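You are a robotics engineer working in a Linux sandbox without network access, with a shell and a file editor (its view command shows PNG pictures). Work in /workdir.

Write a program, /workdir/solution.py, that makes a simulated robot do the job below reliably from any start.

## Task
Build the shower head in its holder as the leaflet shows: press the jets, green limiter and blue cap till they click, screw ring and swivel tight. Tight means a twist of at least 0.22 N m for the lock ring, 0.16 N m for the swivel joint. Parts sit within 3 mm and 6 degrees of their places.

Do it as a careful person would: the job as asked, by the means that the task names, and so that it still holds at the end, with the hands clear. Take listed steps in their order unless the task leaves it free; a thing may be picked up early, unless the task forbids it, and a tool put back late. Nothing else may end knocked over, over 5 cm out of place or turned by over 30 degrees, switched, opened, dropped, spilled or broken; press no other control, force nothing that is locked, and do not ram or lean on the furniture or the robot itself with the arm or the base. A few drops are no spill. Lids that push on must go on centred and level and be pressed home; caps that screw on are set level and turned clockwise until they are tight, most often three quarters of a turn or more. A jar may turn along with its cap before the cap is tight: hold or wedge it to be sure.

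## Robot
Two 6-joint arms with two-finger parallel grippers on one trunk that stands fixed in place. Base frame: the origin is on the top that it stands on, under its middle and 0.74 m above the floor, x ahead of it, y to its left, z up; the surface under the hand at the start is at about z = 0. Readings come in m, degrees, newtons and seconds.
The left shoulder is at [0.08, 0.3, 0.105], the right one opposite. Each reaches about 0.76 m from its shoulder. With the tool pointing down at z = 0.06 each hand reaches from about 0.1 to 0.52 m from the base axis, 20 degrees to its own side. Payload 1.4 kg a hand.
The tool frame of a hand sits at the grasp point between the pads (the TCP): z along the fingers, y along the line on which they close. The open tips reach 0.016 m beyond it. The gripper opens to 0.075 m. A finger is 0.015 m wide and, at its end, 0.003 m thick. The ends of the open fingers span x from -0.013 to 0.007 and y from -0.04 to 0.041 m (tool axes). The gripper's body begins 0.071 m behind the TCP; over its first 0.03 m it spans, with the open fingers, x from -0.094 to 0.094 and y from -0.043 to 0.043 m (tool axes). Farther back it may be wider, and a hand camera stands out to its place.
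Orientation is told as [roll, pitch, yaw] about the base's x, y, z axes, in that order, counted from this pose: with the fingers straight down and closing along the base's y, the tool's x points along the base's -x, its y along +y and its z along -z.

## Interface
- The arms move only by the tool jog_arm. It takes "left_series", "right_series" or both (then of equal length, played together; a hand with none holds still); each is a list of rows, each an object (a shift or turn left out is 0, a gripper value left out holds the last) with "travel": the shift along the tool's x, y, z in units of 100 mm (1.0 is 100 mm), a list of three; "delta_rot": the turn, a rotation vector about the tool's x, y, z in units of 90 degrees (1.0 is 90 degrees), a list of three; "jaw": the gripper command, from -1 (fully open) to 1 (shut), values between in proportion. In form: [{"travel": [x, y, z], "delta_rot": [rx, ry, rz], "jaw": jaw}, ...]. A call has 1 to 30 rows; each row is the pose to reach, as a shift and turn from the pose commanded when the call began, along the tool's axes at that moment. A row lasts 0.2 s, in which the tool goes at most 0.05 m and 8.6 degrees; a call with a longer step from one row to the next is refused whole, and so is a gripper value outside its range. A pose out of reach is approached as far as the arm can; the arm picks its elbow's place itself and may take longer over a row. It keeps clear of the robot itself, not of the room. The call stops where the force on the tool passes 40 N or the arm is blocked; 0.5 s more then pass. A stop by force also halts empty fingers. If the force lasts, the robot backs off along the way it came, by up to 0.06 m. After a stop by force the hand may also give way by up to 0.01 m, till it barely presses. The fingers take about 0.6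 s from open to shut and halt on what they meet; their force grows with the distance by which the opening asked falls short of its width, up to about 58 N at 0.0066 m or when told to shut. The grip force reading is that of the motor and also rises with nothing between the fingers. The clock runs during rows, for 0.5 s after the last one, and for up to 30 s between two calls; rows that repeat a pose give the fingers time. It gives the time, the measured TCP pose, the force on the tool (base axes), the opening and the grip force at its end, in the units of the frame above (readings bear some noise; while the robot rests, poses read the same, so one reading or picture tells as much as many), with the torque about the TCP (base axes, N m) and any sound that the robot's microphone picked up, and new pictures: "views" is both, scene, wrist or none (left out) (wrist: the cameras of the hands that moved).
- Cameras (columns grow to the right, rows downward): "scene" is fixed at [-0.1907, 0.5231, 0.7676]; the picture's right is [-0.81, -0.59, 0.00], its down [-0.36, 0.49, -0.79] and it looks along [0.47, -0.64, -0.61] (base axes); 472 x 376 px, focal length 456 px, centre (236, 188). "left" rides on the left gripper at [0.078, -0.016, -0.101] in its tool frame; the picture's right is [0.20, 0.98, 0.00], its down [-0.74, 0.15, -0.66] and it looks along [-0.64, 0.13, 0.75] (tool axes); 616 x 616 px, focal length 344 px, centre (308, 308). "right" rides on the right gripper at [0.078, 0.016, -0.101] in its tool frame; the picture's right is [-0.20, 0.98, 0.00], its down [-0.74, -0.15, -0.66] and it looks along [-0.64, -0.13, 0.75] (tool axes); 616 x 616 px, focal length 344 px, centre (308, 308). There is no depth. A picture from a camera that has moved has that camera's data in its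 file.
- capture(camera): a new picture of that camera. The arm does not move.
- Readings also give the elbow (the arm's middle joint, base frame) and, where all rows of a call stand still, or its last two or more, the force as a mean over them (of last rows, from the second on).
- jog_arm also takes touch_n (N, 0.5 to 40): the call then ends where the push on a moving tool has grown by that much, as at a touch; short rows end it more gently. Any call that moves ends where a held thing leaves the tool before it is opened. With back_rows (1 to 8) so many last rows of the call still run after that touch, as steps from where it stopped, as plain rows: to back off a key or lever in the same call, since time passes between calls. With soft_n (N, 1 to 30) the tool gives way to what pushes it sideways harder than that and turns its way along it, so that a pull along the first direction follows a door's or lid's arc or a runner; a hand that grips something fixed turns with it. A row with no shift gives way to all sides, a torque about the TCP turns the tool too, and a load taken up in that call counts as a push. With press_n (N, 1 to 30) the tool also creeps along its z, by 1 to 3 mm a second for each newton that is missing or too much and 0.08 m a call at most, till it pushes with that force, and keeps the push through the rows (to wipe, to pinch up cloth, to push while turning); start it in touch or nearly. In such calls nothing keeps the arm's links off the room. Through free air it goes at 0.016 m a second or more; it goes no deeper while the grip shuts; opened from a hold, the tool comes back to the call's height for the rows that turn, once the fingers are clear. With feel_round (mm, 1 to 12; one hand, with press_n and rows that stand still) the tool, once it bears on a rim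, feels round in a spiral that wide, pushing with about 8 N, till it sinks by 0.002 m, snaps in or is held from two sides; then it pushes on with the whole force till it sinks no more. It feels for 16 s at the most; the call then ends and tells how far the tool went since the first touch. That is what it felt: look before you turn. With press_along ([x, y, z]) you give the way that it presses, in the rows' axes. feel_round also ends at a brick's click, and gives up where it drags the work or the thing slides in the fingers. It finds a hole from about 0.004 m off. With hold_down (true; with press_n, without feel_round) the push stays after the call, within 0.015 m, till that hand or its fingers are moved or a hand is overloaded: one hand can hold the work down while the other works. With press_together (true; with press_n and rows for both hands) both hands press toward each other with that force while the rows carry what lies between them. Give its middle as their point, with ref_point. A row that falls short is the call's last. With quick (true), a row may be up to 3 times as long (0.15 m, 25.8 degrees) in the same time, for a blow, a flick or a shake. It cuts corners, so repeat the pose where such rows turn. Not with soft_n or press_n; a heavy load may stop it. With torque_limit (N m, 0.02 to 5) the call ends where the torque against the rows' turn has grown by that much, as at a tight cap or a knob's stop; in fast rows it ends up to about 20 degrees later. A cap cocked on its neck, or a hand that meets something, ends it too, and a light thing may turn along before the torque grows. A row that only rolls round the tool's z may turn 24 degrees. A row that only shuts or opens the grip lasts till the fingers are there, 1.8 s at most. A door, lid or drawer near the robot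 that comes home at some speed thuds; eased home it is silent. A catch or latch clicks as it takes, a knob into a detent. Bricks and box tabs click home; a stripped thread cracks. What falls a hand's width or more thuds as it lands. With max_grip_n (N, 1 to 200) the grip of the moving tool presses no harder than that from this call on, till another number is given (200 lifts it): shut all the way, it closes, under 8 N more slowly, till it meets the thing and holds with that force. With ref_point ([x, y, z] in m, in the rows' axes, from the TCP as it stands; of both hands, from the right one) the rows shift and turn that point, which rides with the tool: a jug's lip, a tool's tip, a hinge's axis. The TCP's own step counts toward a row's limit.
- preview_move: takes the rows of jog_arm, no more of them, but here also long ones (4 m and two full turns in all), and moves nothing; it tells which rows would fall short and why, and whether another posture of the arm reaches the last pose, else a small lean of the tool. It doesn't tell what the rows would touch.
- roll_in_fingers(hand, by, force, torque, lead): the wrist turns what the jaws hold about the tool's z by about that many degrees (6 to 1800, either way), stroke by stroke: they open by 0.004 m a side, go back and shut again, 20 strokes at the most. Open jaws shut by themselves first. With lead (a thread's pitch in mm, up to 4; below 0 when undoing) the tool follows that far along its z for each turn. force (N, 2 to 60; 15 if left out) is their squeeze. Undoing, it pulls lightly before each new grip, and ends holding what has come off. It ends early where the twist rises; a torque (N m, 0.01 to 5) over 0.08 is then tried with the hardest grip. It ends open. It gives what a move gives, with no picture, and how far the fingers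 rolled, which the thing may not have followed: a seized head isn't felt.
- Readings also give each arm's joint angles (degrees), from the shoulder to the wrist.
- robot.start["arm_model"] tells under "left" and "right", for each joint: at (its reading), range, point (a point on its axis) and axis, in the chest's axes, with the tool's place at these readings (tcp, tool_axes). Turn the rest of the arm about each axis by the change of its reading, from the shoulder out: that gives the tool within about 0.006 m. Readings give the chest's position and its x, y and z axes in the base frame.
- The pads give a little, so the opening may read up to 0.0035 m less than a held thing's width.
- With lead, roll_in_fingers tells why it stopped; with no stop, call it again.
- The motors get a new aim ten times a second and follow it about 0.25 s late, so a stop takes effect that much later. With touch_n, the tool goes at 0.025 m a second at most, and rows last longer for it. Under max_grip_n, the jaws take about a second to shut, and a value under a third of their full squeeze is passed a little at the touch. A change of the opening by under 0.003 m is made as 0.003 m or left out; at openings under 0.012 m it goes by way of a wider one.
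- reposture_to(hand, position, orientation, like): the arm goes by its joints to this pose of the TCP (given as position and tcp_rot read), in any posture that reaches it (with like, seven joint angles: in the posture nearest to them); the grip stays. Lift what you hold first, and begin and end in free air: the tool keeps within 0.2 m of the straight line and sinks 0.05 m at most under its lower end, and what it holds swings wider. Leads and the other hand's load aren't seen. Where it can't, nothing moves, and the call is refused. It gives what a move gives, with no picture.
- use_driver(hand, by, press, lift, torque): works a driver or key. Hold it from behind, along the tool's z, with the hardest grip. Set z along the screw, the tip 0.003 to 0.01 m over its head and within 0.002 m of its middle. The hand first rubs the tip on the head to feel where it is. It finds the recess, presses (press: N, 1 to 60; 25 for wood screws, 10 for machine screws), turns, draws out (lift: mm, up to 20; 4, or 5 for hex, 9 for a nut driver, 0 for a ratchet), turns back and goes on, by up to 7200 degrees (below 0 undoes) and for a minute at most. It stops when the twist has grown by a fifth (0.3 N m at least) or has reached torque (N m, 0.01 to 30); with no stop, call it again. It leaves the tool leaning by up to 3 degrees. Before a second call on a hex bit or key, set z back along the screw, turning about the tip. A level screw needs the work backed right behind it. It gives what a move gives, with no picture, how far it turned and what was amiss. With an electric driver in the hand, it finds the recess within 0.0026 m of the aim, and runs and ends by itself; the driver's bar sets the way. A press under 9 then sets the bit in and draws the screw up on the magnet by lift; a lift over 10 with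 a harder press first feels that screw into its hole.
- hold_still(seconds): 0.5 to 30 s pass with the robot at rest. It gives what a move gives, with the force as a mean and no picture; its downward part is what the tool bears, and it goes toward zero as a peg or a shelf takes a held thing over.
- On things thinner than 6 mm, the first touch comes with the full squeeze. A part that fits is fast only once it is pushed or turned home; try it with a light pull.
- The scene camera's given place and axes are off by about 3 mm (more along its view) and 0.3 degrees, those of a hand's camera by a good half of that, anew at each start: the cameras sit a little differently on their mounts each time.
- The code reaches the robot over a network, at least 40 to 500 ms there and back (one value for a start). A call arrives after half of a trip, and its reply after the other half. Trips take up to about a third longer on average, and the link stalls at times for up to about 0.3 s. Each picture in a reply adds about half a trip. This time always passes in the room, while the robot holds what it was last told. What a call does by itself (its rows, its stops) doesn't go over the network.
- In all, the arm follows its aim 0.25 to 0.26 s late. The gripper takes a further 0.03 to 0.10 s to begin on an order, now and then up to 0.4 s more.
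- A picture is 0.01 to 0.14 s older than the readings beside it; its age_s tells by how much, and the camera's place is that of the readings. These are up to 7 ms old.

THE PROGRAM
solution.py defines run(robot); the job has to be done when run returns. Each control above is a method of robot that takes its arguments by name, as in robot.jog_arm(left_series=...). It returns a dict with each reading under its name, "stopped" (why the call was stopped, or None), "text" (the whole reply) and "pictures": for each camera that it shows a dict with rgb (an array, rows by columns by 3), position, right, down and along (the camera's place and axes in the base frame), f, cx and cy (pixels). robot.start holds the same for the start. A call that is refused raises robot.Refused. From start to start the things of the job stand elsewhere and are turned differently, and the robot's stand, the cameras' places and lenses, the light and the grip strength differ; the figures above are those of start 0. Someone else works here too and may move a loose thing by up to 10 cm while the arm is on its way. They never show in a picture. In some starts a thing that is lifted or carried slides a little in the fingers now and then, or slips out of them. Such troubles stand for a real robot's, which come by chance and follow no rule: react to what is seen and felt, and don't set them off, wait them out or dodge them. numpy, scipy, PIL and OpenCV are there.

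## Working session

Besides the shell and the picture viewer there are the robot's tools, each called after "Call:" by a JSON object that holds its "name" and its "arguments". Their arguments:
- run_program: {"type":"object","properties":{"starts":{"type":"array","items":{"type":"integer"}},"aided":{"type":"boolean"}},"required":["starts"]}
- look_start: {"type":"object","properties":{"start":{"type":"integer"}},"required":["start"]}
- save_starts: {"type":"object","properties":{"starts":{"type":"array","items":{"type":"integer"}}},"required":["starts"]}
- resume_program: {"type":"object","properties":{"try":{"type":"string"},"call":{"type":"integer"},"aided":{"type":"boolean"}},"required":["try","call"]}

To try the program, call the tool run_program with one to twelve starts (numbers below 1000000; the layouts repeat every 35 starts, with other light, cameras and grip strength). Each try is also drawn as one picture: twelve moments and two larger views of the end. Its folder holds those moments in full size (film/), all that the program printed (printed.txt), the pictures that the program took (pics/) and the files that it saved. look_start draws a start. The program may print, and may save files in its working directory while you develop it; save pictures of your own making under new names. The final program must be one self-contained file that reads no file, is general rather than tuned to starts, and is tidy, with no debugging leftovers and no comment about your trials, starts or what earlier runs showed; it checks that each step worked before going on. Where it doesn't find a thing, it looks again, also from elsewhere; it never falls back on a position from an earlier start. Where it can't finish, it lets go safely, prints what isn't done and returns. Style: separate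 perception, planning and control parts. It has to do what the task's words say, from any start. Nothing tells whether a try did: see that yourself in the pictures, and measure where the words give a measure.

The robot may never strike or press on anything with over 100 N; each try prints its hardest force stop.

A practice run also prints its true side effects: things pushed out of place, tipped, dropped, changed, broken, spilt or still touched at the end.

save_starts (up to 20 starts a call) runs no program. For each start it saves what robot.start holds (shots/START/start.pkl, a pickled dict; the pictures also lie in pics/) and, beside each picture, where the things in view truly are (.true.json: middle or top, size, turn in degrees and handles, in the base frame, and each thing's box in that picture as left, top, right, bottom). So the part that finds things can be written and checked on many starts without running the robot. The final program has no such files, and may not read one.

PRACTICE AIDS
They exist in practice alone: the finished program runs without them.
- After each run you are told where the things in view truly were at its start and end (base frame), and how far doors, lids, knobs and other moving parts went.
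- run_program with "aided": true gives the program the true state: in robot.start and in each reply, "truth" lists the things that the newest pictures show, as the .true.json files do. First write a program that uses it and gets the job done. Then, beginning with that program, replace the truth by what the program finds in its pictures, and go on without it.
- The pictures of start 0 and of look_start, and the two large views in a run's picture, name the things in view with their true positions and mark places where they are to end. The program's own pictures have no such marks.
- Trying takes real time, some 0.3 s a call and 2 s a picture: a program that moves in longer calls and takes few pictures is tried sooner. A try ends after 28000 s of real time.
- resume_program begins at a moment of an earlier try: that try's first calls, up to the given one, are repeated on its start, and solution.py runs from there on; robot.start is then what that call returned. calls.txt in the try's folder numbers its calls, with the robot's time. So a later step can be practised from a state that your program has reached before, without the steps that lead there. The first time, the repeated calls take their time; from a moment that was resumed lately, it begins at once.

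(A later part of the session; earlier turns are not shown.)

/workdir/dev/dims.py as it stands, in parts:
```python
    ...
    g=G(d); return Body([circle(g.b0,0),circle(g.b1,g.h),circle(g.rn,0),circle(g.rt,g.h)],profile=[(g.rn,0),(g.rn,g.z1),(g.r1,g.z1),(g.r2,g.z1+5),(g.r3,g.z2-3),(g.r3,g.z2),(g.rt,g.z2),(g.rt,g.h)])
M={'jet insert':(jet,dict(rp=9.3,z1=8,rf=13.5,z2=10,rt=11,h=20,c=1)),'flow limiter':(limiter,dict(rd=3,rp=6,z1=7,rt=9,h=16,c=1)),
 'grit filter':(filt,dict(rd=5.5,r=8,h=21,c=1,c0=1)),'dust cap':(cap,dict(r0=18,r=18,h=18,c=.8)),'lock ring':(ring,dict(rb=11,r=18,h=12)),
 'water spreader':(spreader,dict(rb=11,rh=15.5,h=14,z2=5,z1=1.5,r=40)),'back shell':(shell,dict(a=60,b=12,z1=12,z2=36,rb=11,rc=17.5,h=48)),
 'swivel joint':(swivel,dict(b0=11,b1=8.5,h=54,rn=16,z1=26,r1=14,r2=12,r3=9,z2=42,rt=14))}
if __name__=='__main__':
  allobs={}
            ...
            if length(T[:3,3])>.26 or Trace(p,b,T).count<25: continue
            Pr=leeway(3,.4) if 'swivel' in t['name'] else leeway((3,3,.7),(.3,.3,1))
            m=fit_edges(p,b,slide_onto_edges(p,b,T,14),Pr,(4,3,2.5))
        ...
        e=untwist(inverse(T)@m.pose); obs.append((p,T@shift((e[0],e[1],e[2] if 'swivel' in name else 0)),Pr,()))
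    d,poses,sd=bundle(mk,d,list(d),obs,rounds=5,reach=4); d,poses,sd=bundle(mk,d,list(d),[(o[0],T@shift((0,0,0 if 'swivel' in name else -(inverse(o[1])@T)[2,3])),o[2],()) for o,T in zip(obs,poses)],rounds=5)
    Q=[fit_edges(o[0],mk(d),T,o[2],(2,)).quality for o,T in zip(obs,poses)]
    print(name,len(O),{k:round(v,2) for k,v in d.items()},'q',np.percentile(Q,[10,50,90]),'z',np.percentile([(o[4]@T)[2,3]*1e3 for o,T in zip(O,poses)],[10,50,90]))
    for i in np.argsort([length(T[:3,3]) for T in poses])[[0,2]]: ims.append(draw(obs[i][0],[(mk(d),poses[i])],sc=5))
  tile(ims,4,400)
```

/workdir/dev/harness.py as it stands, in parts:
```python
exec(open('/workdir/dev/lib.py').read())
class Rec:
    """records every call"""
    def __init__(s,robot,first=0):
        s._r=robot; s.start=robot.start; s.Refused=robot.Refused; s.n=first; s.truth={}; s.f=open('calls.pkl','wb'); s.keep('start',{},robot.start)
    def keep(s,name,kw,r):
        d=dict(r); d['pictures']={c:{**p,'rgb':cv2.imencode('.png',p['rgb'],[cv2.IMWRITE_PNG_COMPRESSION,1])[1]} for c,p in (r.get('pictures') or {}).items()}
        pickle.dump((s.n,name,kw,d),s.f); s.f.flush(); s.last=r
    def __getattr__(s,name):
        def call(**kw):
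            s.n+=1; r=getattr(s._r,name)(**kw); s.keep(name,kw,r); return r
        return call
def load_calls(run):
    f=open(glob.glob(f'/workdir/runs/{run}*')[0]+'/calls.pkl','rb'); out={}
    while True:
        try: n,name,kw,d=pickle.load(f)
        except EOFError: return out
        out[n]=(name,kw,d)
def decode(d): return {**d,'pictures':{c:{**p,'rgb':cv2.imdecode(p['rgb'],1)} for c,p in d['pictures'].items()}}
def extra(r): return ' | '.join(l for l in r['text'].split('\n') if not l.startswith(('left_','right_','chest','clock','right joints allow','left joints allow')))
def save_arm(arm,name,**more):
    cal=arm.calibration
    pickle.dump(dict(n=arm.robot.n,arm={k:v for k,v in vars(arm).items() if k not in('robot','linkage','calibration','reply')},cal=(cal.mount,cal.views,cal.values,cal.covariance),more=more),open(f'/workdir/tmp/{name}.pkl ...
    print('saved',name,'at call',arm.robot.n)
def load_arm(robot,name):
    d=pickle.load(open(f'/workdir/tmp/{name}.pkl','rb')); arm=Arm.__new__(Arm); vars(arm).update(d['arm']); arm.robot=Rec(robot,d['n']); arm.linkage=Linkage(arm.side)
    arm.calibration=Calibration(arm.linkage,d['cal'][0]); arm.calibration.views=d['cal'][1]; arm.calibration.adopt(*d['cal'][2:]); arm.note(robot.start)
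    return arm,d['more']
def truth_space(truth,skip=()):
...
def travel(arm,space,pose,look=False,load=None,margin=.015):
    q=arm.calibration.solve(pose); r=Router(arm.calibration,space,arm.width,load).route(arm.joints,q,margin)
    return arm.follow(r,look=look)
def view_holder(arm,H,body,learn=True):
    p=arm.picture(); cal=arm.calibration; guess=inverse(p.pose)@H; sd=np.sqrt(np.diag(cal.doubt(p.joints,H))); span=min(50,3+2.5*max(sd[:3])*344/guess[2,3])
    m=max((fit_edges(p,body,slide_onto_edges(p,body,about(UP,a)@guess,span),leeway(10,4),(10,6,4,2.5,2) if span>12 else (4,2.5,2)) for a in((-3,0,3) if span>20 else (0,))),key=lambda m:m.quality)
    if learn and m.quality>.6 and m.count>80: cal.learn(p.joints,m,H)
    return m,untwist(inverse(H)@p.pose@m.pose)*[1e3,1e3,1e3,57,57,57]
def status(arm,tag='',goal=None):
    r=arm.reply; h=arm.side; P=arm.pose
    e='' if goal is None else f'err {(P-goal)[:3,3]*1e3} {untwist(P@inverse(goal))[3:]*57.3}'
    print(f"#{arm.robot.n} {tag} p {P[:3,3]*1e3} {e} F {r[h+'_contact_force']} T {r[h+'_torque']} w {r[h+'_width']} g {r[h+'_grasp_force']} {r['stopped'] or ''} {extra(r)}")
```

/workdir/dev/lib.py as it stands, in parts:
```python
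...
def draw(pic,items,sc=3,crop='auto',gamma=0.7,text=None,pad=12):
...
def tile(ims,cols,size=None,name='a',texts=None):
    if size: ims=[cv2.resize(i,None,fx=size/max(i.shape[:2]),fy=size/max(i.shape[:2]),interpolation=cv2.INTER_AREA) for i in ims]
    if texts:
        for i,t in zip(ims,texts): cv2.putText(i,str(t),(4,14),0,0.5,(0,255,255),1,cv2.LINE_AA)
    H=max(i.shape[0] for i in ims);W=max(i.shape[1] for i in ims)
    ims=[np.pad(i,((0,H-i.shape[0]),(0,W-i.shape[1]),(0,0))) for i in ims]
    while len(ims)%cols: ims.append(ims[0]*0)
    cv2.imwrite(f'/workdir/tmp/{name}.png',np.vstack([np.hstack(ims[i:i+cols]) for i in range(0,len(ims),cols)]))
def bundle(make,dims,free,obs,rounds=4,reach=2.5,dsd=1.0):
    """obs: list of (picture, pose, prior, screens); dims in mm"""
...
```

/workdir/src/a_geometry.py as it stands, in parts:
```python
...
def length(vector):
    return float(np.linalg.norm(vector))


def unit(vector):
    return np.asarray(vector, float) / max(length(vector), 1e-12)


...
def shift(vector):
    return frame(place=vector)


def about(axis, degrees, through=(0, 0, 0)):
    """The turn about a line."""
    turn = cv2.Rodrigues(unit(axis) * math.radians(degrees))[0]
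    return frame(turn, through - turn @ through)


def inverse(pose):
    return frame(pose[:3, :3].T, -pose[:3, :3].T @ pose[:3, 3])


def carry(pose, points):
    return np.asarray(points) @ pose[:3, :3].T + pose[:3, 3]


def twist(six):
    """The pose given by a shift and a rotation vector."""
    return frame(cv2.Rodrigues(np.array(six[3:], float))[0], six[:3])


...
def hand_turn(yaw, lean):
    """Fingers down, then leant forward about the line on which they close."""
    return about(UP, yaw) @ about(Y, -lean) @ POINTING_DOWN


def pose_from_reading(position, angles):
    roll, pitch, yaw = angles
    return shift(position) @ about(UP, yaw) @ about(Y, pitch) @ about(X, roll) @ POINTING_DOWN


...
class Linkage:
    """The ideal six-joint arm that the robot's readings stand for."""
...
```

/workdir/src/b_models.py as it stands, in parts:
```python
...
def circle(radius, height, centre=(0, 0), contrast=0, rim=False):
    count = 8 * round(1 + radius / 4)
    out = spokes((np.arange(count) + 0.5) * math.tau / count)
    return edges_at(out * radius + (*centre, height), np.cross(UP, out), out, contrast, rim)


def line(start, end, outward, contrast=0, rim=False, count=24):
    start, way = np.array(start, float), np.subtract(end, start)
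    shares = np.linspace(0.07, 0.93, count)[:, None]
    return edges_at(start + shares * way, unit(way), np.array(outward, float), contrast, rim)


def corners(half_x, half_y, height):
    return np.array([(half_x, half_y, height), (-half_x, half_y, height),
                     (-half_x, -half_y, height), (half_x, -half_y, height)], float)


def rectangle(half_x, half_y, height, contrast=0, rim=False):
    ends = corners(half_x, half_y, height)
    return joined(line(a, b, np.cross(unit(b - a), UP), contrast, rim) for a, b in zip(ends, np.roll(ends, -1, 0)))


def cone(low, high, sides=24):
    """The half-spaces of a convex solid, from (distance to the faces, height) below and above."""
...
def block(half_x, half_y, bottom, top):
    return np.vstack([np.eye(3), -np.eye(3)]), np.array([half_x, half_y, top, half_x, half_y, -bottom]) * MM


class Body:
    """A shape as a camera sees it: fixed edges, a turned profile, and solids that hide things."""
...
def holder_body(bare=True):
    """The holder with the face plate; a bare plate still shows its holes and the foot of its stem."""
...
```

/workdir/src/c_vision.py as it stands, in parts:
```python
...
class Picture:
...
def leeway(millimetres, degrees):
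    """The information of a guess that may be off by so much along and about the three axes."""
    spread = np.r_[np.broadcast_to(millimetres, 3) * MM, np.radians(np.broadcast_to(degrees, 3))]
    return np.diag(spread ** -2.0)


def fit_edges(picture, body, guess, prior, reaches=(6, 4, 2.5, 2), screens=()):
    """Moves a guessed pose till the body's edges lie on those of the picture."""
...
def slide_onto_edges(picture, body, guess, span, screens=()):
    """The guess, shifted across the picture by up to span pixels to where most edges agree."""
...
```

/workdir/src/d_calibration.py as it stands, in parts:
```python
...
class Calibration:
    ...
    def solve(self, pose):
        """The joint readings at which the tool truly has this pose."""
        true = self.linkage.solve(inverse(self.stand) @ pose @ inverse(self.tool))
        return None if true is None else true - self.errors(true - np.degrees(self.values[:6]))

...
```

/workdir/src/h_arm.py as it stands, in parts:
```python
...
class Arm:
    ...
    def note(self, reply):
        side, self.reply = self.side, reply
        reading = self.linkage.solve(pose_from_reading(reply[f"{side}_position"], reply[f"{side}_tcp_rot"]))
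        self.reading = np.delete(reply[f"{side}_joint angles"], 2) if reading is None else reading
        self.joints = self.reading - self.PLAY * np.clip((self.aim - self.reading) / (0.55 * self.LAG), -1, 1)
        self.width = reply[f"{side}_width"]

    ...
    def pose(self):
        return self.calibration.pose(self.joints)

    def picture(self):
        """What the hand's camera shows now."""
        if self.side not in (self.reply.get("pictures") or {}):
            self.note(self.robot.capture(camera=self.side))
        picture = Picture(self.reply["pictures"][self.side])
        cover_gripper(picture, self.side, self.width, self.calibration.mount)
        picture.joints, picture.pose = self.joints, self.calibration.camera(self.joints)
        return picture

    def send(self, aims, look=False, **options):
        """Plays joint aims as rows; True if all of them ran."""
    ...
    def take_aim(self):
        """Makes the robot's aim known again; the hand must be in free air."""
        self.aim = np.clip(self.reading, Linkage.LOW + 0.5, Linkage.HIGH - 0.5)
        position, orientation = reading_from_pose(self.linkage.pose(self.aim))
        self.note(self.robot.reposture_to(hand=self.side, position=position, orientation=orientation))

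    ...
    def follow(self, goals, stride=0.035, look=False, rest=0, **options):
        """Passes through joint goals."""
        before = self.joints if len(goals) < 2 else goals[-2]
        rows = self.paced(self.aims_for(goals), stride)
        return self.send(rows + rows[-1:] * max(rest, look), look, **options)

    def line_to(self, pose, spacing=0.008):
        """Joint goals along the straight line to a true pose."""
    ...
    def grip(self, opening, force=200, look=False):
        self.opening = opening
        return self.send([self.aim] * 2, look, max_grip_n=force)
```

View /workdir/tmp/a.png

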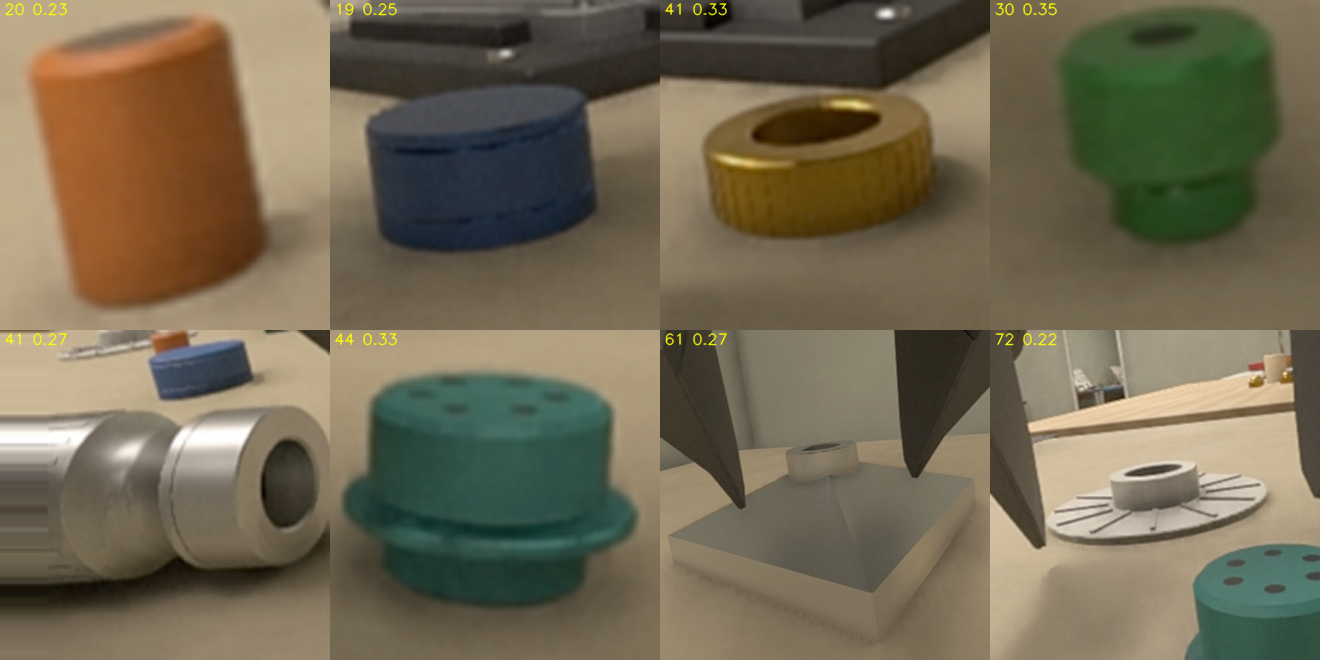

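```bash
cd /workdir; python3 - <<'E'
s=open('dev/dims.py').read()
s=s.replace("leeway((3,3,.7),(.3,.3,1))","leeway((3,3,2.5),(.3,.3,1))")
s=s.replace("d,poses,sd=bundle(mk,d,list(d),obs,rounds=5,reach=4); d,poses,sd=bundle(mk,d,list(d),[(o[0],T@shift((0,0,0 if 'swivel' in name else -(inverse(o[1])@T)[2,3])),o[2],()) for o,T in zip(obs,poses)],rounds=5)",
"free=[k for k in d if k not in FIX[name]]; d,poses,sd=bundle(mk,d,free,obs,rounds=5,reach=3,dsd=.5); d,poses,sd=bundle(mk,d,free,[(o[0],T,o[2],()) for o,T in zip(obs,poses)],rounds=5,reach=2,dsd=.3)")
s=s.replace("if __name__","FIX={'jet insert':['rf'],'flow limiter':['h'],'grit filter':['h'],'dust cap':['r'],'lock ring':['h'],'water spreader':['r'],'back shell':['a'],'swivel joint':['h']}\nif __name__")
s=s.replace("rp=9.3,z1=8,rf=13.5,z2=10","rp=9.3,z1=7.5,rf=13.5,z2=9").replace("a=60,b=12,z1=12,z2=36,rb=11,rc=17.5","a=60,b=12.5,z1=15.5,z2=37,rb=11.2,rc=18.5").replace("rh=15.5,h=14,z2=5,z1=1.5","rh=16,h=14,z2=4,z1=1.5")
s=s.replace("rn=16,z1=26,r1=14,r2=12,r3=9,z2=42,rt=14","rn=16,z1=25,r1=14,r2=13,r3=9.5,z2=41,rt=14.5")
s=s.replace("for i in np.argsort([length(T[:3,3]) for T in poses])[[0,2]]:","for i in (np.argsort([length(T[:3,3]) for T in poses])[:4] if 'swivel' in name else np.argsort([o[4][2,3] for o in O])[:1] if name[0] in 'jfwb' else []):")
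open('dev/dims.py','w').write(s)
E
for a in 0 90 180 270; do python3 dev/dims.py "[('010','cal18',999)]" $a | grep swivel; done
```

```text
swivel joint 8 {'b0': 11.0, 'b1': 8.13, 'h': 54, 'rn': 16.04, 'z1': 23.71, 'r1': 14.0, 'r2': 12.94, 'r3': 9.63, 'z2': 40.13, 'rt': 14.91} q [0.51 0.58 0.78] z [16.89 17.85 18.85]
swivel joint few
swivel joint 5 {'b0': 10.85, 'b1': 8.5, 'h': 54, 'rn': 16.12, 'z1': 24.34, 'r1': 14.0, 'r2': 12.7, 'r3': 9.4, 'z2': 41.05, 'rt': 14.81} q [0.33 0.35 0.47] z [15.58 18.1  18.72]
swivel joint few
```

```bash
cd /workdir; python3 dev/dims.py "[('009','cal18',57),('010','cal18',999)]" 0
```

```text
water spreader 19 {'rb': 10.66, 'rh': 16.01, 'h': 14.07, 'z2': 3.27, 'z1': 3.14, 'r': 40} q [0.62 0.77 0.84] z [-0.04  0.45  1.15]
jet insert 46 {'rp': 9.57, 'z1': 7.47, 'rf': 13.5, 'z2': 7.47, 'rt': 10.95, 'h': 19.62, 'c': 0.72} q [0.66 0.74 0.78] z [-0.8   0.36  1.19]
grit filter 29 {'rd': 5.36, 'r': 7.7, 'h': 21, 'c': 0.8, 'c0': 0.62} q [0.86 0.9  0.94] z [-1.03 -0.11  0.9 ]
back shell 17 {'a': 60, 'b': 12.51, 'z1': 15.54, 'z2': 37.01, 'rb': 10.63, 'rc': 18.91, 'h': 47.72} q [0.45 0.59 0.73] z [1.17 2.24 2.46]
flow limiter 13 {'rd': 2.75, 'rp': 6.0, 'z1': 6.73, 'rt': 8.69, 'h': 16, 'c': 0.97} q [0.85 0.89 0.92] z [-0.63  0.41  1.48]
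dust cap 26 {'r0': 17.91, 'r': 18, 'h': 17.5, 'c': 0.2} q [0.88 0.91 0.95] z [-0.75  0.13  0.71]
lock ring 16 {'rb': 10.68, 'r': 18.19, 'h': 12} q [0.72 0.79 0.85] z [-0.49  0.11  0.81]
swivel joint 10 {'b0': 11.0, 'b1': 8.11, 'h': 54, 'rn': 16.01, 'z1': 23.62, 'r1': 14.0, 'r2': 12.97, 'r3': 9.6, 'z2': 40.22, 'rt': 14.88} q [0.46 0.54 0.8 ] z [17.12 18.   18.72]
```

View /workdir/tmp/a.png

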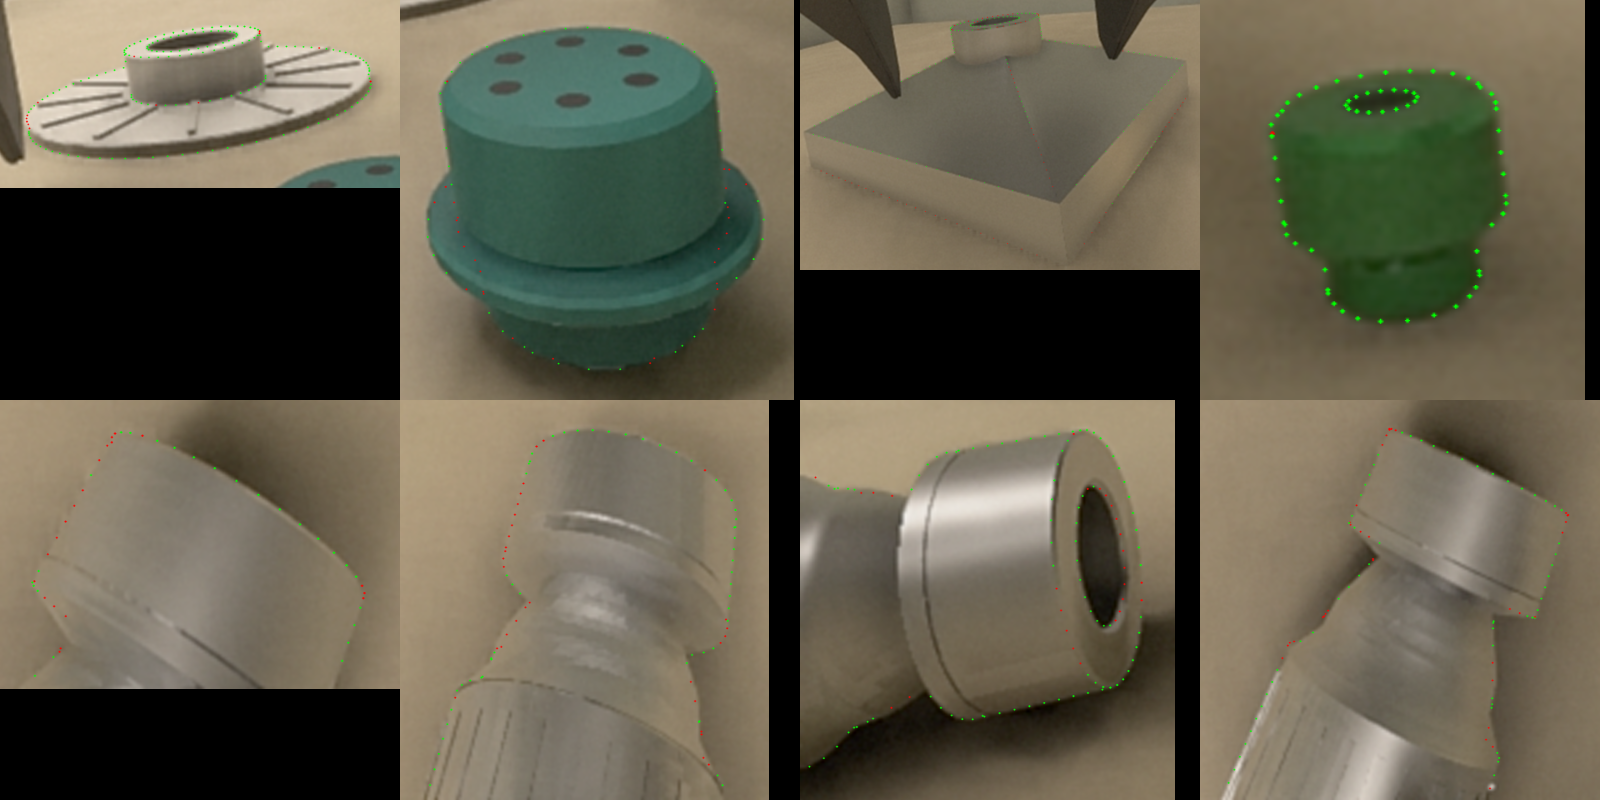

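```bash
cd /workdir; cat >> src/b_models.py <<'E'


def shell_body():
    eaves, neck = corners(60, 60, 15.5), corners(12.5, 12.5, 37)
    ridges = [line(low, high, unit(np.cross(low, UP))) for low, high in zip(eaves, neck)]
    return Body([circle(10.65, 47.8), circle(18.7, 47.8), rectangle(60, 60, 15.5), rectangle(60, 60, 0, rim=True), *ridges],
                [block(59.8, 59.8, 0, 15.5), cone((59.8, 15.5), (12.3, 37), 4)], [(18.9, 35), (18.9, 47.3)])


class Kind:
    """A sort of part. Its frame is at the middle of its foot; it is gripped from above on a round
    band of the given radius, with the fingertips at the given height."""

    def __init__(self, name, body, grip_radius, tip_height):
        self.name, self.body = name, body
        self.grip_width, self.tip_height = 2 * grip_radius * MM, tip_height * MM
        self.height, self.radius = body.edges.points[:, 2].max(), np.hypot(*body.edges.points[:, :2].T).max()


JET = Kind("jet", Body(profile=[(8.9, 0), (9.5, 0.7), (9.5, 7), (13.1, 7), (13.5, 7.4), (13.5, 8.6), (13.1, 9),
                                (11, 9), (11, 19), (10.2, 19.8)]), 11, 10.5)
SPREADER = Kind("spreader", Body([circle(10.7, 14, contrast=1), circle(16, 14), circle(16, 3.3)],
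                                 profile=[(40, 0), (40, 2.8), (16, 3.3), (16, 14)]), 16, 5.5)
SHELL = Kind("shell", shell_body(), 19, 38)
RING = Kind("lock ring", Body([circle(10.7, 12)], profile=[(17.7, 0), (18.2, 0.7), (18.2, 11.3), (17.7, 12)]), 18, 2.2)
LIMITER = Kind("limiter", Body([circle(2.75, 16, contrast=1)],
                               profile=[(5.4, 0), (6, 0.8), (6, 6.7), (8.7, 6.7), (8.7, 15), (7.7, 16)]), 8.7, 8)
SWIVEL = Kind("swivel", Body([circle(11, 0), circle(8.1, 54), circle(15.6, 0), circle(14.4, 54)],
                             profile=[(16, 0.4), (16, 23.7), (14, 24), (13, 28), (12.4, 32.5), (9.5, 38), (9.5, 40),
                                      (14.9, 40.5), (14.9, 53.5)]), 15, 42)
FILTER = Kind("filter", Body([circle(5.35, 21)], profile=[(7.1, 0), (7.7, 1), (7.7, 20), (6.9, 21)]), 7.7, 13)
CAP = Kind("cap", Body(profile=[(17.9, 0), (18, 17), (17.6, 17.7)]), 18, 6)
E
cat >> dev/harness.py <<'E'
KIND={'jet insert':JET,'water spreader':SPREADER,'back shell':SHELL,'lock ring':RING,'flow limiter':LIMITER,'swivel joint':SWIVEL,'grit filter':FILTER,'dust cap':CAP}
def grasp_of(kind,lean,tip=None):
    """part pose in the tool frame (part x along the hand's yaw)"""
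    s=math.sin(math.radians(lean)); x0=4*s; low=max((5.5-x0)*s,-(6+x0)*s)
    tool=shift((0,0,(kind.tip_height if tip is None else tip)+low*MM))@hand_turn(0,lean)@shift((-x0*MM,0,-16*MM))
    return inverse(tool)
def settle(arm,pose,tol=.0005,n=4,look=False,point=(0,0,.016)):
    for i in range(n):
        e=length(carry(arm.pose,point)-carry(pose,point))
        if e<tol: break
        arm.follow([arm.calibration.solve(pose)])
    return i
def track(arm,kind,P,cov,span=0):
    p=arm.picture(); g=inverse(p.pose)@P; cov=cov+np.linalg.inv(leeway(.5,.2)); g2=slide_onto_edges(p,kind.body,g,span) if span else g
    m=fit_edges(p,kind.body,g2,np.linalg.inv(cov),(4,2.5,2)); return p.pose@m.pose,np.linalg.inv(np.linalg.inv(cov)+m.information),m
def pick(arm,space,kind,c,yaw,lean,part_yaw=None,force=200,tip=None):
    P=shift((c[0],c[1],0))@about(UP,yaw if part_yaw is None else part_yaw); G=grasp_of(kind,lean,tip); cov=np.linalg.inv(leeway((8,8,2),(.5,.5,5)))
    goal=lambda up:shift(P[:3,3]+UP*up)@about(UP,yaw)@inverse(G)
    arm.opening=min(OPEN,kind.grip_width+.024)
    travel(arm,space,goal(.05),look=True); p=arm.picture()
    for t in arm.reply.get('truth',[]):
        if KIND.get(t['name']) is kind and length(np.array(t['centre'][:2])-c[:2])<.105 and length(np.array(t['centre'][:2])-c[:2])>.005 and kind is not JET: print('moved',t); return pick(arm,space,kind,t['centre'],yaw,lean,part_yaw,force,tip)
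    P,cov,m=track(arm,kind,P,cov,14); print(' hover',P[:3,3]*1e3,round(m.quality,2),m.count)
    arm.follow(arm.line_to(goal(.015)),look=True); P,cov,m=track(arm,kind,P,cov); print(' near',P[:3,3]*1e3,round(m.quality,2),m.count)
    arm.follow(arm.line_to(goal(0),.004)); status(arm,'down',goal(0)); k=settle(arm,goal(0)); status(arm,f'settled {k}',goal(0))
    P,cov,m=track(arm,kind,P,cov); print(' low',P[:3,3]*1e3,round(m.quality,2),m.count)
    held=inverse(arm.pose)@P; arm.grip(0,force); status(arm,'grip',goal(0)); arm.follow(arm.line_to(goal(.04)),look=True); status(arm,'lifted')
    h2=in_hand(arm,kind,held); return h2
def in_hand(arm,kind,held):
    p=arm.picture(); M=arm.calibration.mount; g=inverse(M)@held
    m=fit_edges(p,kind.body,slide_onto_edges(p,kind.body,g,6),leeway(1.5,2),(4,2.5,2)); h2=M@m.pose
    print(' held',held[:3,3]*1e3,held[:3,2]*57.3,'->',h2[:3,3]*1e3,h2[:3,2]*57.3,round(m.quality,2),m.count); return h2
def load_balls(kind,held):
    zs=np.linspace(0,kind.height,3)
    pts=[(r*math.cos(a),r*math.sin(a),z) for z in zs[:2] for r in(kind.radius*.6,kind.radius) for a in np.arange(8)*math.tau/8+math.pi/4]
    return np.c_[carry(held,pts),np.full(len(pts),.002)]
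E
cat > solution.py <<'E'
exec(open('/workdir/dev/harness.py').read())
def run(robot):
    arm,more=load_arm(robot,'cal18'); rec=arm.robot; truth=more['truth']; H=more['H']; space=truth_space(truth); body=holder_body()
    held=pick(arm,space,JET,np.array([.34,-.027]),45,15)
    hole=H@shift((-.034,.034,.02)); yaw=10
    goal=lambda up:shift(hole[:3,3]+UP*up)@about(UP,yaw)@inverse(held)
    travel(arm,space,goal(.03),look=True,load=load_balls(JET,held),margin=.012)
    m,e=view_holder(arm,H,body); print(round(m.quality,2),m.count,e); in_hand(arm,JET,held)
    arm.follow(arm.line_to(goal(.004),.004),look=True); status(arm,'above',goal(.004))
    m,e=view_holder(arm,H,body); print(round(m.quality,2),m.count,e); in_hand(arm,JET,held)
    k=settle(arm,goal(.003),.0003); status(arm,f'settled {k}',goal(.003))
    save_arm(arm,'jet18',H=H,truth=truth,held=held)
    for up in np.arange(0,-.0301,-.003):
        ok=arm.follow([arm.calibration.solve(goal(up))],look=up<-.029 or abs(up+.009)<1e-4); status(arm,f'{up*1e3:.0f}',goal(up)); print('    dq',arm.aim-arm.reading)
        if not ok: break
    arm.follow([arm.calibration.solve(goal(-.007))]); arm.grip(.04); arm.follow(arm.line_to(goal(.03)),look=True)
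E
```

```text
(no output)
```

Call:
{"name": "resume_program", "arguments": {"try": "009_start18", "call": 16, "aided": true}}

```text
start 18: the program crashed; ended at 36 s after 8 calls; force stops 0; side effects: none; picture: runs/011_start18/film.png
truly, at the start (base frame, m): water spreader middle [0.291, 0.082, 0.007], turned -106.0 degrees; back shell middle [0.327, -0.649, 0.024], turned -5.0 degrees; grit filter middle [0.252, -0.099, 0.011], turned -1.0 degrees; jet insert middle [0.472, -0.317, 0.01], turned 177.0 degrees; jet insert middle [0.34, -0.027, 0.01], turned 34.0 degrees; jet insert middle [0.432, -0.168, 0.01], turned -76.0 degrees; jet insert middle [0.411, -0.001, 0.01], turned 146.0 degrees; lock ring middle [0.234, -0.419, 0.006], turned -162.0 degrees; flow limiter middle [0.179, -0.552, 0.008], turned -127.0 degrees; swivel joint middle [0.154, -0.356, 0.016], turned -60.0 degrees; dust cap middle [0.236, -0.169, 0.009], turned 133.0 degrees; shower face plate middle [0.36, -0.308, 0.053], turned -90.0 degrees; leaflet middle [0.615, -0.281, 0.133], turned -92.0 degrees
truly, at the end (base frame, m): water spreader middle [0.291, 0.082, 0.007], turned -106.0 degrees; back shell middle [0.327, -0.649, 0.024], turned -5.0 degrees; jet insert middle [0.472, -0.317, 0.01], turned 177.0 degrees; jet insert middle [0.34, -0.027, 0.01], turned 34.0 degrees; jet insert middle [0.432, -0.168, 0.01], turned -76.0 degrees; jet insert middle [0.411, -0.001, 0.01], turned 146.0 degrees; lock ring middle [0.234, -0.419, 0.006], turned -162.0 degrees; flow limiter middle [0.179, -0.552, 0.008], turned -127.0 degrees; swivel joint middle [0.154, -0.356, 0.016], turned -60.0 degrees; shower face plate middle [0.36, -0.308, 0.053], turned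 -90.0 degrees; leaflet middle [0.615, -0.281, 0.133], turned -92.0 degrees
 hover [340.82 -25.96   0.34] 0.88 83
 near [341.23 -25.8   -0.06] 0.88 87
#19 down p [337.92 -28.52  26.29] err [-1.09 -0.49 -1.03] [-0.05  0.34 -0.14] F [1.2, 1.4, 1.1] T [-0.04, 0.05, 0.03] w 0.0458 g 0.1  
#23 settled 3 p [338.64 -27.48  27.64] err [-0.37  0.54  0.32] [-0.03  0.19  0.3 ] F [-0.6, -0.6, -0.3] T [0.03, 0.0, -0.03] w 0.0458 g 0.0  
Traceback (most recent call last):
  File "solution.py", line 4, in run
    held=pick(arm,space,JET,np.array([.34,-.027]),45,15)
  File "<string>", line 77, in pick
  File "<string>", line 65, in track
  File "/workdir/src/h_arm.py", line 37, in picture
    self.note(self.robot.capture(camera=self.side))
    ~~~~~~~~~^^^^^^^^^^^^^^^^^^^^^^^^^^^^^^^^^^^^^^
  File "/workdir/src/h_arm.py", line 25, in note
    reading = self.linkage.solve(pose_from_reading(reply[f"{side}_position"], reply[f"{side}_tcp_rot"]))
                                                   ~~~~~^^^^^^^^^^^^^^^^^^^^
KeyError: 'right_position'
```

```bash
cd /workdir; head -c 2600 runs/011_start18/printed.txt
```

```text
 hover [340.82 -25.96   0.34] 0.88 83
 near [341.23 -25.8   -0.06] 0.88 87
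#19 down p [337.92 -28.52  26.29] err [-1.09 -0.49 -1.03] [-0.05  0.34 -0.14] F [1.2, 1.4, 1.1] T [-0.04, 0.05, 0.03] w 0.0458 g 0.1  
#23 settled 3 p [338.64 -27.48  27.64] err [-0.37  0.54  0.32] [-0.03  0.19  0.3 ] F [-0.6, -0.6, -0.3] T [0.03, 0.0, -0.03] w 0.0458 g 0.0  
Traceback (most recent call last):
  File "solution.py", line 4, in run
    held=pick(arm,space,JET,np.array([.34,-.027]),45,15)
  File "<string>", line 77, in pick
  File "<string>", line 65, in track
  File "/workdir/src/h_arm.py", line 37, in picture
    self.note(self.robot.capture(camera=self.side))
    ~~~~~~~~~^^^^^^^^^^^^^^^^^^^^^^^^^^^^^^^^^^^^^^
  File "/workdir/src/h_arm.py", line 25, in note
    reading = self.linkage.solve(pose_from_reading(reply[f"{side}_position"], reply[f"{side}_tcp_rot"]))
                                                   ~~~~~^^^^^^^^^^^^^^^^^^^^
KeyError: 'right_position'
```

```bash
cd /workdir; python3 - <<'E'
s=open('src/h_arm.py').read()
s=s.replace('''        if self.side not in (self.reply.get("pictures") or {}):
            self.note(self.robot.capture(camera=self.side))
        picture = Picture(self.reply["pictures"][self.side])
''','''        if self.side not in (self.reply.get("pictures") or {}):
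            self.reply = {**self.reply, "pictures": self.robot.capture(camera=self.side)["pictures"]}
        picture = Picture(self.reply["pictures"][self.side])
''')
open('src/h_arm.py','w').write(s)
s=open('dev/harness.py').read()
s=s.replace('''{r['stopped'] or ''} {extra(r)}")''','''{extra(r)}")''').replace('''p {P[:3,3]*1e3} {e}''','''{e or P[:3,3]*1e3}''')
s=s.replace("class Rec:","""_log=open('log.txt','w') if '/runs/' in os.getcwd() else None
if _log:
    import builtins
    def print(*a,**k): builtins.print(*a,**k,file=_log,flush=True)
class Rec:""")
open('dev/harness.py','w').write(s)
E
cat > dev/last.sh <<'E'
cat $(ls -d /workdir/runs/* | tail -1)/log.txt | cut -c1-${1:-260}
E
chmod +x dev/last.sh
```

```text
(no output)
```

Call:
{"name": "resume_program", "arguments": {"try": "009_start18", "call": 16, "aided": true}}

```text
start 18: the program crashed; ended at 49 s after 19 calls; force stops 0; side effects: sh jet1 is still touched; picture: runs/012_start18/film.png
truly, at the start (base frame, m): water spreader middle [0.291, 0.082, 0.007], turned -106.0 degrees; back shell middle [0.327, -0.649, 0.024], turned -5.0 degrees; grit filter middle [0.252, -0.099, 0.011], turned -1.0 degrees; jet insert middle [0.472, -0.317, 0.01], turned 177.0 degrees; jet insert middle [0.34, -0.027, 0.01], turned 34.0 degrees; jet insert middle [0.432, -0.168, 0.01], turned -76.0 degrees; jet insert middle [0.411, -0.001, 0.01], turned 146.0 degrees; lock ring middle [0.234, -0.419, 0.006], turned -162.0 degrees; flow limiter middle [0.179, -0.552, 0.008], turned -127.0 degrees; swivel joint middle [0.154, -0.356, 0.016], turned -60.0 degrees; dust cap middle [0.236, -0.169, 0.009], turned 133.0 degrees; shower face plate middle [0.36, -0.308, 0.053], turned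 -90.0 degrees; leaflet middle [0.615, -0.281, 0.133], turned -92.0 degrees
truly, at the end (base frame, m): water spreader middle [0.291, 0.082, 0.007], turned -106.0 degrees; back shell middle [0.327, -0.649, 0.024], turned -5.0 degrees; grit filter middle [0.252, -0.099, 0.011], turned -1.0 degrees; jet insert middle [0.472, -0.317, 0.01], turned 177.0 degrees; jet insert middle [0.324, -0.275, 0.03], turned -1.0 degrees; jet insert middle [0.432, -0.168, 0.01], turned -76.0 degrees; jet insert middle [0.411, -0.001, 0.01], turned 146.0 degrees; lock ring middle [0.234, -0.419, 0.006], turned -162.0 degrees; flow limiter middle [0.179, -0.552, 0.008], turned -127.0 degrees; swivel joint middle [0.154, -0.356, 0.016], turned -60.0 degrees; dust cap middle [0.236, -0.169, 0.009], turned 133.0 degrees; shower face plate middle [0.36, -0.308, 0.053], turned -90.0 degrees; leaflet middle [0.615, -0.281, 0.133], turned -92.0 degrees
Traceback (most recent call last):
  File "solution.py", line 14, in run
    ok=arm.follow([arm.calibration.solve(goal(up))],look=up<-.029 or abs(up+.009)<1e-4); status(arm,f'{up*1e3:.0f}',goal(up)); print('    dq',arm.aim-arm.reading)
  File "/workdir/src/h_arm.py", line 98, in follow
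    return self.send(rows + rows[-1:] * max(rest, look), look, **options)
                            ~~~~~~~~~~^~~~~~~~~~~~~~~~~
TypeError: can't multiply sequence by non-int of type 'numpy.bool'
```

```bash
cd /workdir; dev/last.sh
```

```text
 hover [340.82 -25.96   0.34] 0.88 83
 near [341.23 -25.8   -0.06] 0.88 87
#19 down err [-1.09 -0.79 -1.14] [-0.12  0.27 -0.17] F [0.2, 0.8, 1.2] T [-0.04, 0.05, 0.0] w 0.0458 g 0.1 
#23 settled 3 err [-0.83  0.29 -1.28] [0.05 0.23 0.12] F [-1.3, -1.4, -0.3] T [-0.02, 0.03, 0.0] w 0.0458 g 0.0 
 low [341.19 -25.46  -0.25] 0.85 92
#25 grip err [-0.75  2.57 -0.87] [0.26 0.01 0.3 ] F [-1.3, -1.2, 0.4] T [-0.01, 0.01, 0.01] w 0.0253 g 56.6 
#26 lifted [338.76 -27.27  66.23] F [-1.4, -0.4, -1.6] T [0.03, 0.0, -0.01] w 0.0253 g 57.1 
 held [ 3.13 -0.62 26.36] [-14.22   0.08 -55.51] -> [ 3.42 -1.85 26.72] [-13.63   0.16 -55.66] 0.92 65
0.82 292 [ 0.17 -0.09 -0.06 -0.    0.16 -0.04]
 held [ 3.42 -1.85 26.72] [-13.63   0.16 -55.66] -> [ 3.49 -1.78 26.48] [-13.03   0.63 -55.79] 0.77 64
#28 above err [-2.86 -0.42 -2.52] [ 0.04  0.34 -0.12] F [0.3, -0.1, -0.1] T [-0.03, 0.06, -0.03] w 0.0253 g 57.4 
0.79 252 [ 0.05  0.07 -0.32 -0.02  0.07 -0.12]
 held [ 3.42 -1.85 26.72] [-13.63   0.16 -55.66] -> [ 3.69 -1.76 26.25] [-13.14   0.35 -55.77] 0.78 64
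#32 settled 3 err [ 0.72  0.29 -1.25] [0.15 0.29 0.11] F [1.0, 0.8, 0.3] T [-0.01, 0.05, 0.03] w 0.0253 g 57.0 
saved jet18 at call 32
#33 0 err [-0.69 -0.74 -0.98] [-0.05 -0.13 -0.35] F [2.9, 0.0, 1.3] T [0.01, 0.01, 0.04] w 0.0253 g 57.2 
    dq [-0.19 -0.5   0.22 -0.15  0.33  0.23]
#34 -3 err [-0.48 -0.85  1.55] [ 0.01 -0.1  -0.07] F [-2.4, -0.7, 2.4] T [0.0, 0.03, 0.01] w 0.0253 g 57.7 
    dq [ 0.47  1.03  0.21 -0.77 -0.43 -0.36]
#35 -6 err [-0.51 -0.8   4.4 ] [-0.1  -0.13 -0.1 ] F [0.7, -1.0, 7.1] T [-0.03, 0.05, 0.02] w 0.0253 g 56.9 
    dq [ 0.39  1.28  1.13 -1.44 -0.57  0.47]
```

```bash
cd /workdir; cat > tmp/t.py <<'E'
exec(open('/workdir/dev/harness.py').read())
C=load_calls('012'); S=pickle.load(open(f'tmp/cal18.pkl','rb')); K=Linkage('right'); aim=S['arm']['aim']; last=None
for n,(name,kw,d) in C.items():
    if name=='jog_arm':
        r=kw['right_series'][-1]; aim=K.solve(K.pose(aim)@twist(np.r_[np.array(r['travel'])/10,np.array(r['delta_rot'])*math.pi/2]))
    if 'right_position' not in d: continue
    q=K.solve(pose_from_reading(d['right_position'],d['right_tcp_rot']))
    if last is not None: print(n,len(kw['right_series']),'daim',aim-last[0],'dq',q-last[1],'lag',aim-q)
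    last=aim,q
ims=[]
for n in(24,26,28):
    d=decode(C[n][2]); ims.append(draw(Picture(d['pictures']['right']),[],sc=4,crop=(230,170,400,340)))
tile(ims,3,560)
E
python3 tmp/t.py
```

```text
17 17 daim [ 68.92  35.11 -15.92 -28.97   9.92  60.08] dq [ 68.25  33.77 -15.85 -27.66   8.86  58.76] lag [ 0.25  0.77 -0.47 -0.97  0.34  0.66]
18 6 daim [ 0.    1.73  6.9  -7.27 -0.99 -0.01] dq [ 0.09  1.88  5.72 -7.28 -0.23  0.28] lag [ 0.15  0.62  0.71 -0.96 -0.42  0.36]
19 4 daim [-0.92  1.02  2.15 -3.16  0.    0.  ] dq [-0.48  0.97  2.41 -3.58 -0.07  0.12] lag [-0.28  0.66  0.45 -0.54 -0.35  0.25]
20 1 daim [-0.    0.   -1.36  0.    0.   -0.97] dq [ 0.04 -0.03 -0.3  -0.17 -0.07 -0.26] lag [-0.32  0.7  -0.6  -0.37 -0.28 -0.47]
21 1 daim [-0.   -0.    0.    1.08  0.99 -0.  ] dq [-0.1   0.03 -0.05  0.21  0.48 -0.1 ] lag [-0.22  0.66 -0.56  0.5   0.24 -0.37]
22 1 daim [ 0.94 -0.    1.36 -0.   -1.04  1.  ] dq [ 0.46  0.    0.31  0.4  -0.35  0.16] lag [ 0.26  0.66  0.5   0.1  -0.45  0.47]
23 1 daim [ 0.    0.   -1.36 -1.08  0.   -0.  ] dq [-0.01  0.08 -0.09 -0.59 -0.21 -0.01] lag [ 0.27  0.58 -0.77 -0.39 -0.24  0.48]
25 2 daim [ 0.  0.  0. -0.  0.  0.] dq [ 0.19  0.11 -0.19 -0.22  0.02  0.08] lag [ 0.08  0.47 -0.58 -0.18 -0.26  0.4 ]
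26 7 daim [-0.91 -3.49 -6.41  9.48  1.05 -0.  ] dq [-0.44 -2.2  -6.3   8.7   0.42  0.05] lag [-0.39 -0.81 -0.69  0.6   0.37  0.35]
27 10 daim [-38.02 -25.94  30.32  -2.61  -1.96  -4.27] dq [-38.14 -26.19  29.07  -1.54  -1.1   -3.27] lag [-0.26 -0.57  0.56 -0.47 -0.48 -0.65]
28 8 daim [-0.    3.09  4.57 -6.14  0.    0.03] dq [-0.04  1.68  5.18 -6.36 -0.1  -0.15] lag [-0.22  0.85 -0.05 -0.25 -0.38 -0.48]
29 1 daim [ 0.94  0.09 -1.2  -0.    1.04  0.  ] dq [ 0.47  0.46 -0.31  0.02  0.39 -0.13] lag [ 0.25  0.48 -0.94 -0.27  0.27 -0.35]
30 1 daim [ 0.   -1.5  -0.    0.   -1.04  0.98] dq [ 0.02 -0.28 -0.38 -0.01 -0.42  0.13] lag [ 0.22 -0.74 -0.57 -0.26 -0.35  0.5 ]
31 1 daim [-0.94 -0.    1.36 -0.    1.04 -0.  ] dq [-0.36 -0.2   0.33 -0.04  0.34  0.13] lag [-0.35 -0.53  0.47 -0.22  0.35  0.37]
32 1 daim [ 0.    1.5  -1.36 -0.   -1.04 -1.  ] dq [-0.11  0.75 -0.45  0.03 -0.44 -0.31] lag [-0.24  0.22 -0.44 -0.25 -0.24 -0.32]
33 1 daim [-0.   -1.28  1.86 -0.96  1.04  1.  ] dq [-0.05 -0.56  1.2  -1.07  0.47  0.45] lag [-0.19 -0.5   0.22 -0.15  0.33  0.23]
34 1 daim [ 0.94  1.73 -0.   -0.72 -1.04 -1.  ] dq [ 0.28  0.2   0.01 -0.1  -0.28 -0.41] lag [ 0.47  1.03  0.21 -0.77 -0.43 -0.36]
35 1 daim [ 0.    0.24  0.98 -0.73  0.    1.  ] dq [ 0.08 -0.01  0.06 -0.06  0.14  0.18] lag [ 0.39  1.28  1.13 -1.44 -0.57  0.47]
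```

View /workdir/tmp/a.png

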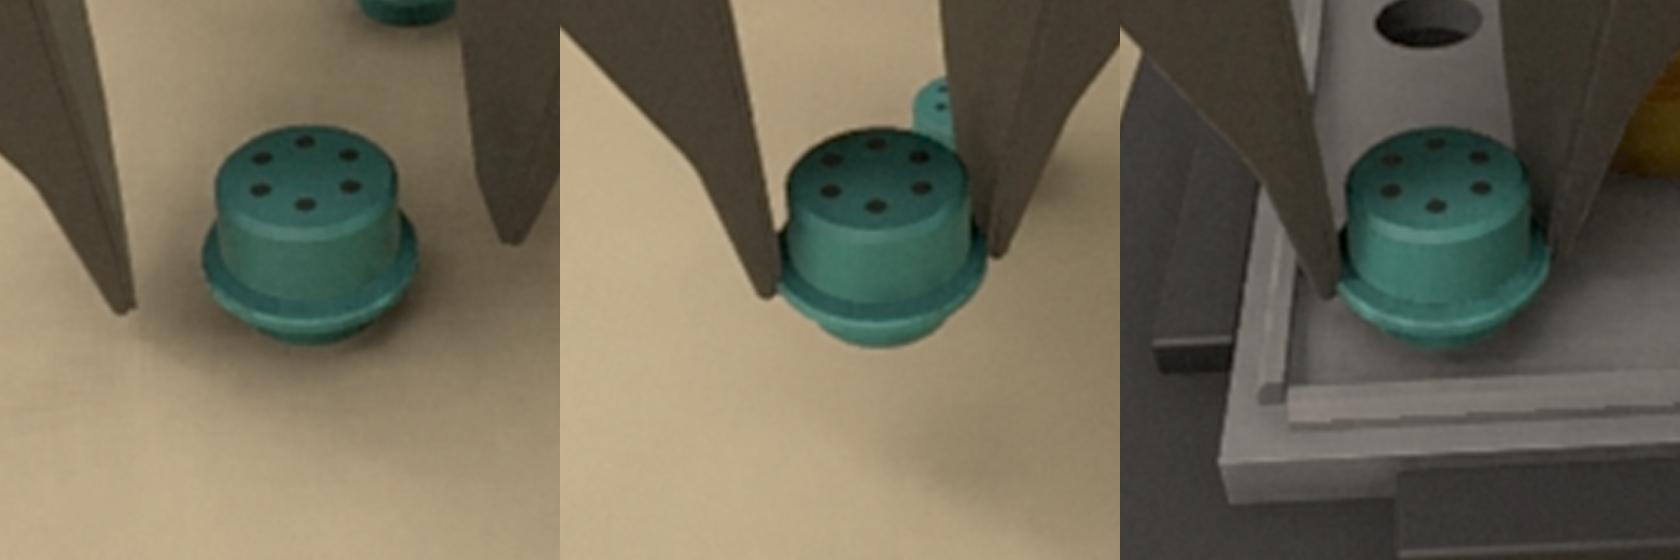

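```bash
cd /workdir; sed -i 's/rows\[-1:\] \* max(rest, look)/rows[-1:] * max(rest, int(look))/' src/h_arm.py; sed -i 's/(10.2, 19.8)\]), 11, 10.5)/(10.2, 19.8)]), 11, 12)/' src/b_models.py
cat > solution.py <<'E'
exec(open('/workdir/dev/harness.py').read())
def run(robot):
    arm,more=load_arm(robot,'jet18'); rec=arm.robot; truth=more['truth']; H=more['H']; held=more['held']; space=truth_space(truth); body=holder_body()
    hole=H@shift((-.034,.034,.02)); yaw=10
    goal=lambda up:shift(hole[:3,3]+UP*up)@about(UP,yaw)@inverse(held)
    def tr(): print('   truth',[(t['centre'],t['tilt']) for t in arm.reply.get('truth',[]) if ('jet' in t['name'] or 'plate' in t['name']) and length(np.array(t['centre'][:2])-H[:2,3])<.07])
    down=(arm.pose[:3,:3].T@-UP).tolist(); t0=arm.reply['clock']
    arm.send([arm.aim]*3,look=True,press_n=20,feel_round=4,press_along=down); status(arm,'feel',goal(0)); tr(); print(arm.reply['clock']-t0)
    arm.aim=arm.reading
    arm.grip(.04,look=True); status(arm,'open',goal(0)); tr(); arm.follow(arm.line_to(goal(.04)),look=True); status(arm,'up',goal(.04)); tr(); arm.take_aim()
    rng=np.random.default_rng(0); out=[]
    for i in range(14):
        P=shift((rng.uniform(.25,.4),rng.uniform(-.42,-.15),rng.uniform(.125,.14)))@hand_turn(rng.uniform(-40,40),rng.uniform(15,30)); q=arm.calibration.solve(P)
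        arm.follow([q]); e0=arm.joints-q; mode=i%2
        amps=np.repeat(np.linspace(1.7,.3,7)*(-1)**np.arange(7),2) if mode else np.linspace(2.2,.3,12)*(-1)**np.arange(12)
        arm.send([q+a*(arm.LAG+arm.PLAY) for a in amps]+[q]); e1=arm.reading-q
        arm.send([q]*5); print(mode,'plain',e0,'dither',e1,'later',arm.reading-q)
E
```

```text
(no output)
```

Call:
{"name": "resume_program", "arguments": {"try": "012_start18", "call": 32, "aided": true}}

```text
start 18: the program crashed; ended at 99 s after 18 calls; force stops 0; side effects: none; picture: runs/013_start18/film.png
truly, at the start (base frame, m): water spreader middle [0.291, 0.082, 0.007], turned -106.0 degrees; back shell middle [0.327, -0.649, 0.024], turned -5.0 degrees; grit filter middle [0.252, -0.099, 0.011], turned -1.0 degrees; jet insert middle [0.472, -0.317, 0.01], turned 177.0 degrees; jet insert middle [0.34, -0.027, 0.01], turned 34.0 degrees; jet insert middle [0.432, -0.168, 0.01], turned -76.0 degrees; jet insert middle [0.411, -0.001, 0.01], turned 146.0 degrees; lock ring middle [0.234, -0.419, 0.006], turned -162.0 degrees; flow limiter middle [0.179, -0.552, 0.008], turned -127.0 degrees; swivel joint middle [0.154, -0.356, 0.016], turned -60.0 degrees; dust cap middle [0.236, -0.169, 0.009], turned 133.0 degrees; shower face plate middle [0.36, -0.308, 0.053], turned -90.0 degrees; leaflet middle [0.615, -0.281, 0.133], turned -92.0 degrees
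truly, at the end (base frame, m): water spreader middle [0.291, 0.082, 0.007], turned -106.0 degrees; back shell middle [0.327, -0.649, 0.024], turned -5.0 degrees; grit filter middle [0.252, -0.099, 0.011], turned -1.0 degrees; jet insert middle [0.472, -0.317, 0.01], turned 177.0 degrees; jet insert middle [0.169, -0.234, 0.01], turned 7.0 degrees; jet insert middle [0.432, -0.168, 0.01], turned -76.0 degrees; jet insert middle [0.411, -0.001, 0.01], turned 146.0 degrees; lock ring middle [0.234, -0.419, 0.006], turned -162.0 degrees; flow limiter middle [0.179, -0.552, 0.008], turned -127.0 degrees; swivel joint middle [0.154, -0.356, 0.016], turned -60.0 degrees; dust cap middle [0.236, -0.169, 0.009], turned 133.0 degrees; shower face plate middle [0.36, -0.309, 0.053], turned -90.0 degrees; leaflet middle [0.615, -0.281, 0.133], turned -92.0 degrees
Traceback (most recent call last):
  File "solution.py", line 16, in run
    arm.send([q+a*(arm.LAG+arm.PLAY) for a in amps]+[q]); e1=arm.reading-q
    ~~~~~~~~^^^^^^^^^^^^^^^^^^^^^^^^^^^^^^^^^^^^^^^^^^^^
  File "/workdir/src/h_arm.py", line 51, in send
    reply = self.robot.jog_arm(**{f"{self.side}_series": rows}, views=views, **options)
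  File "<string>", line 15, in call
Refused: row 2 steps farther than a row can; nothing moved
```

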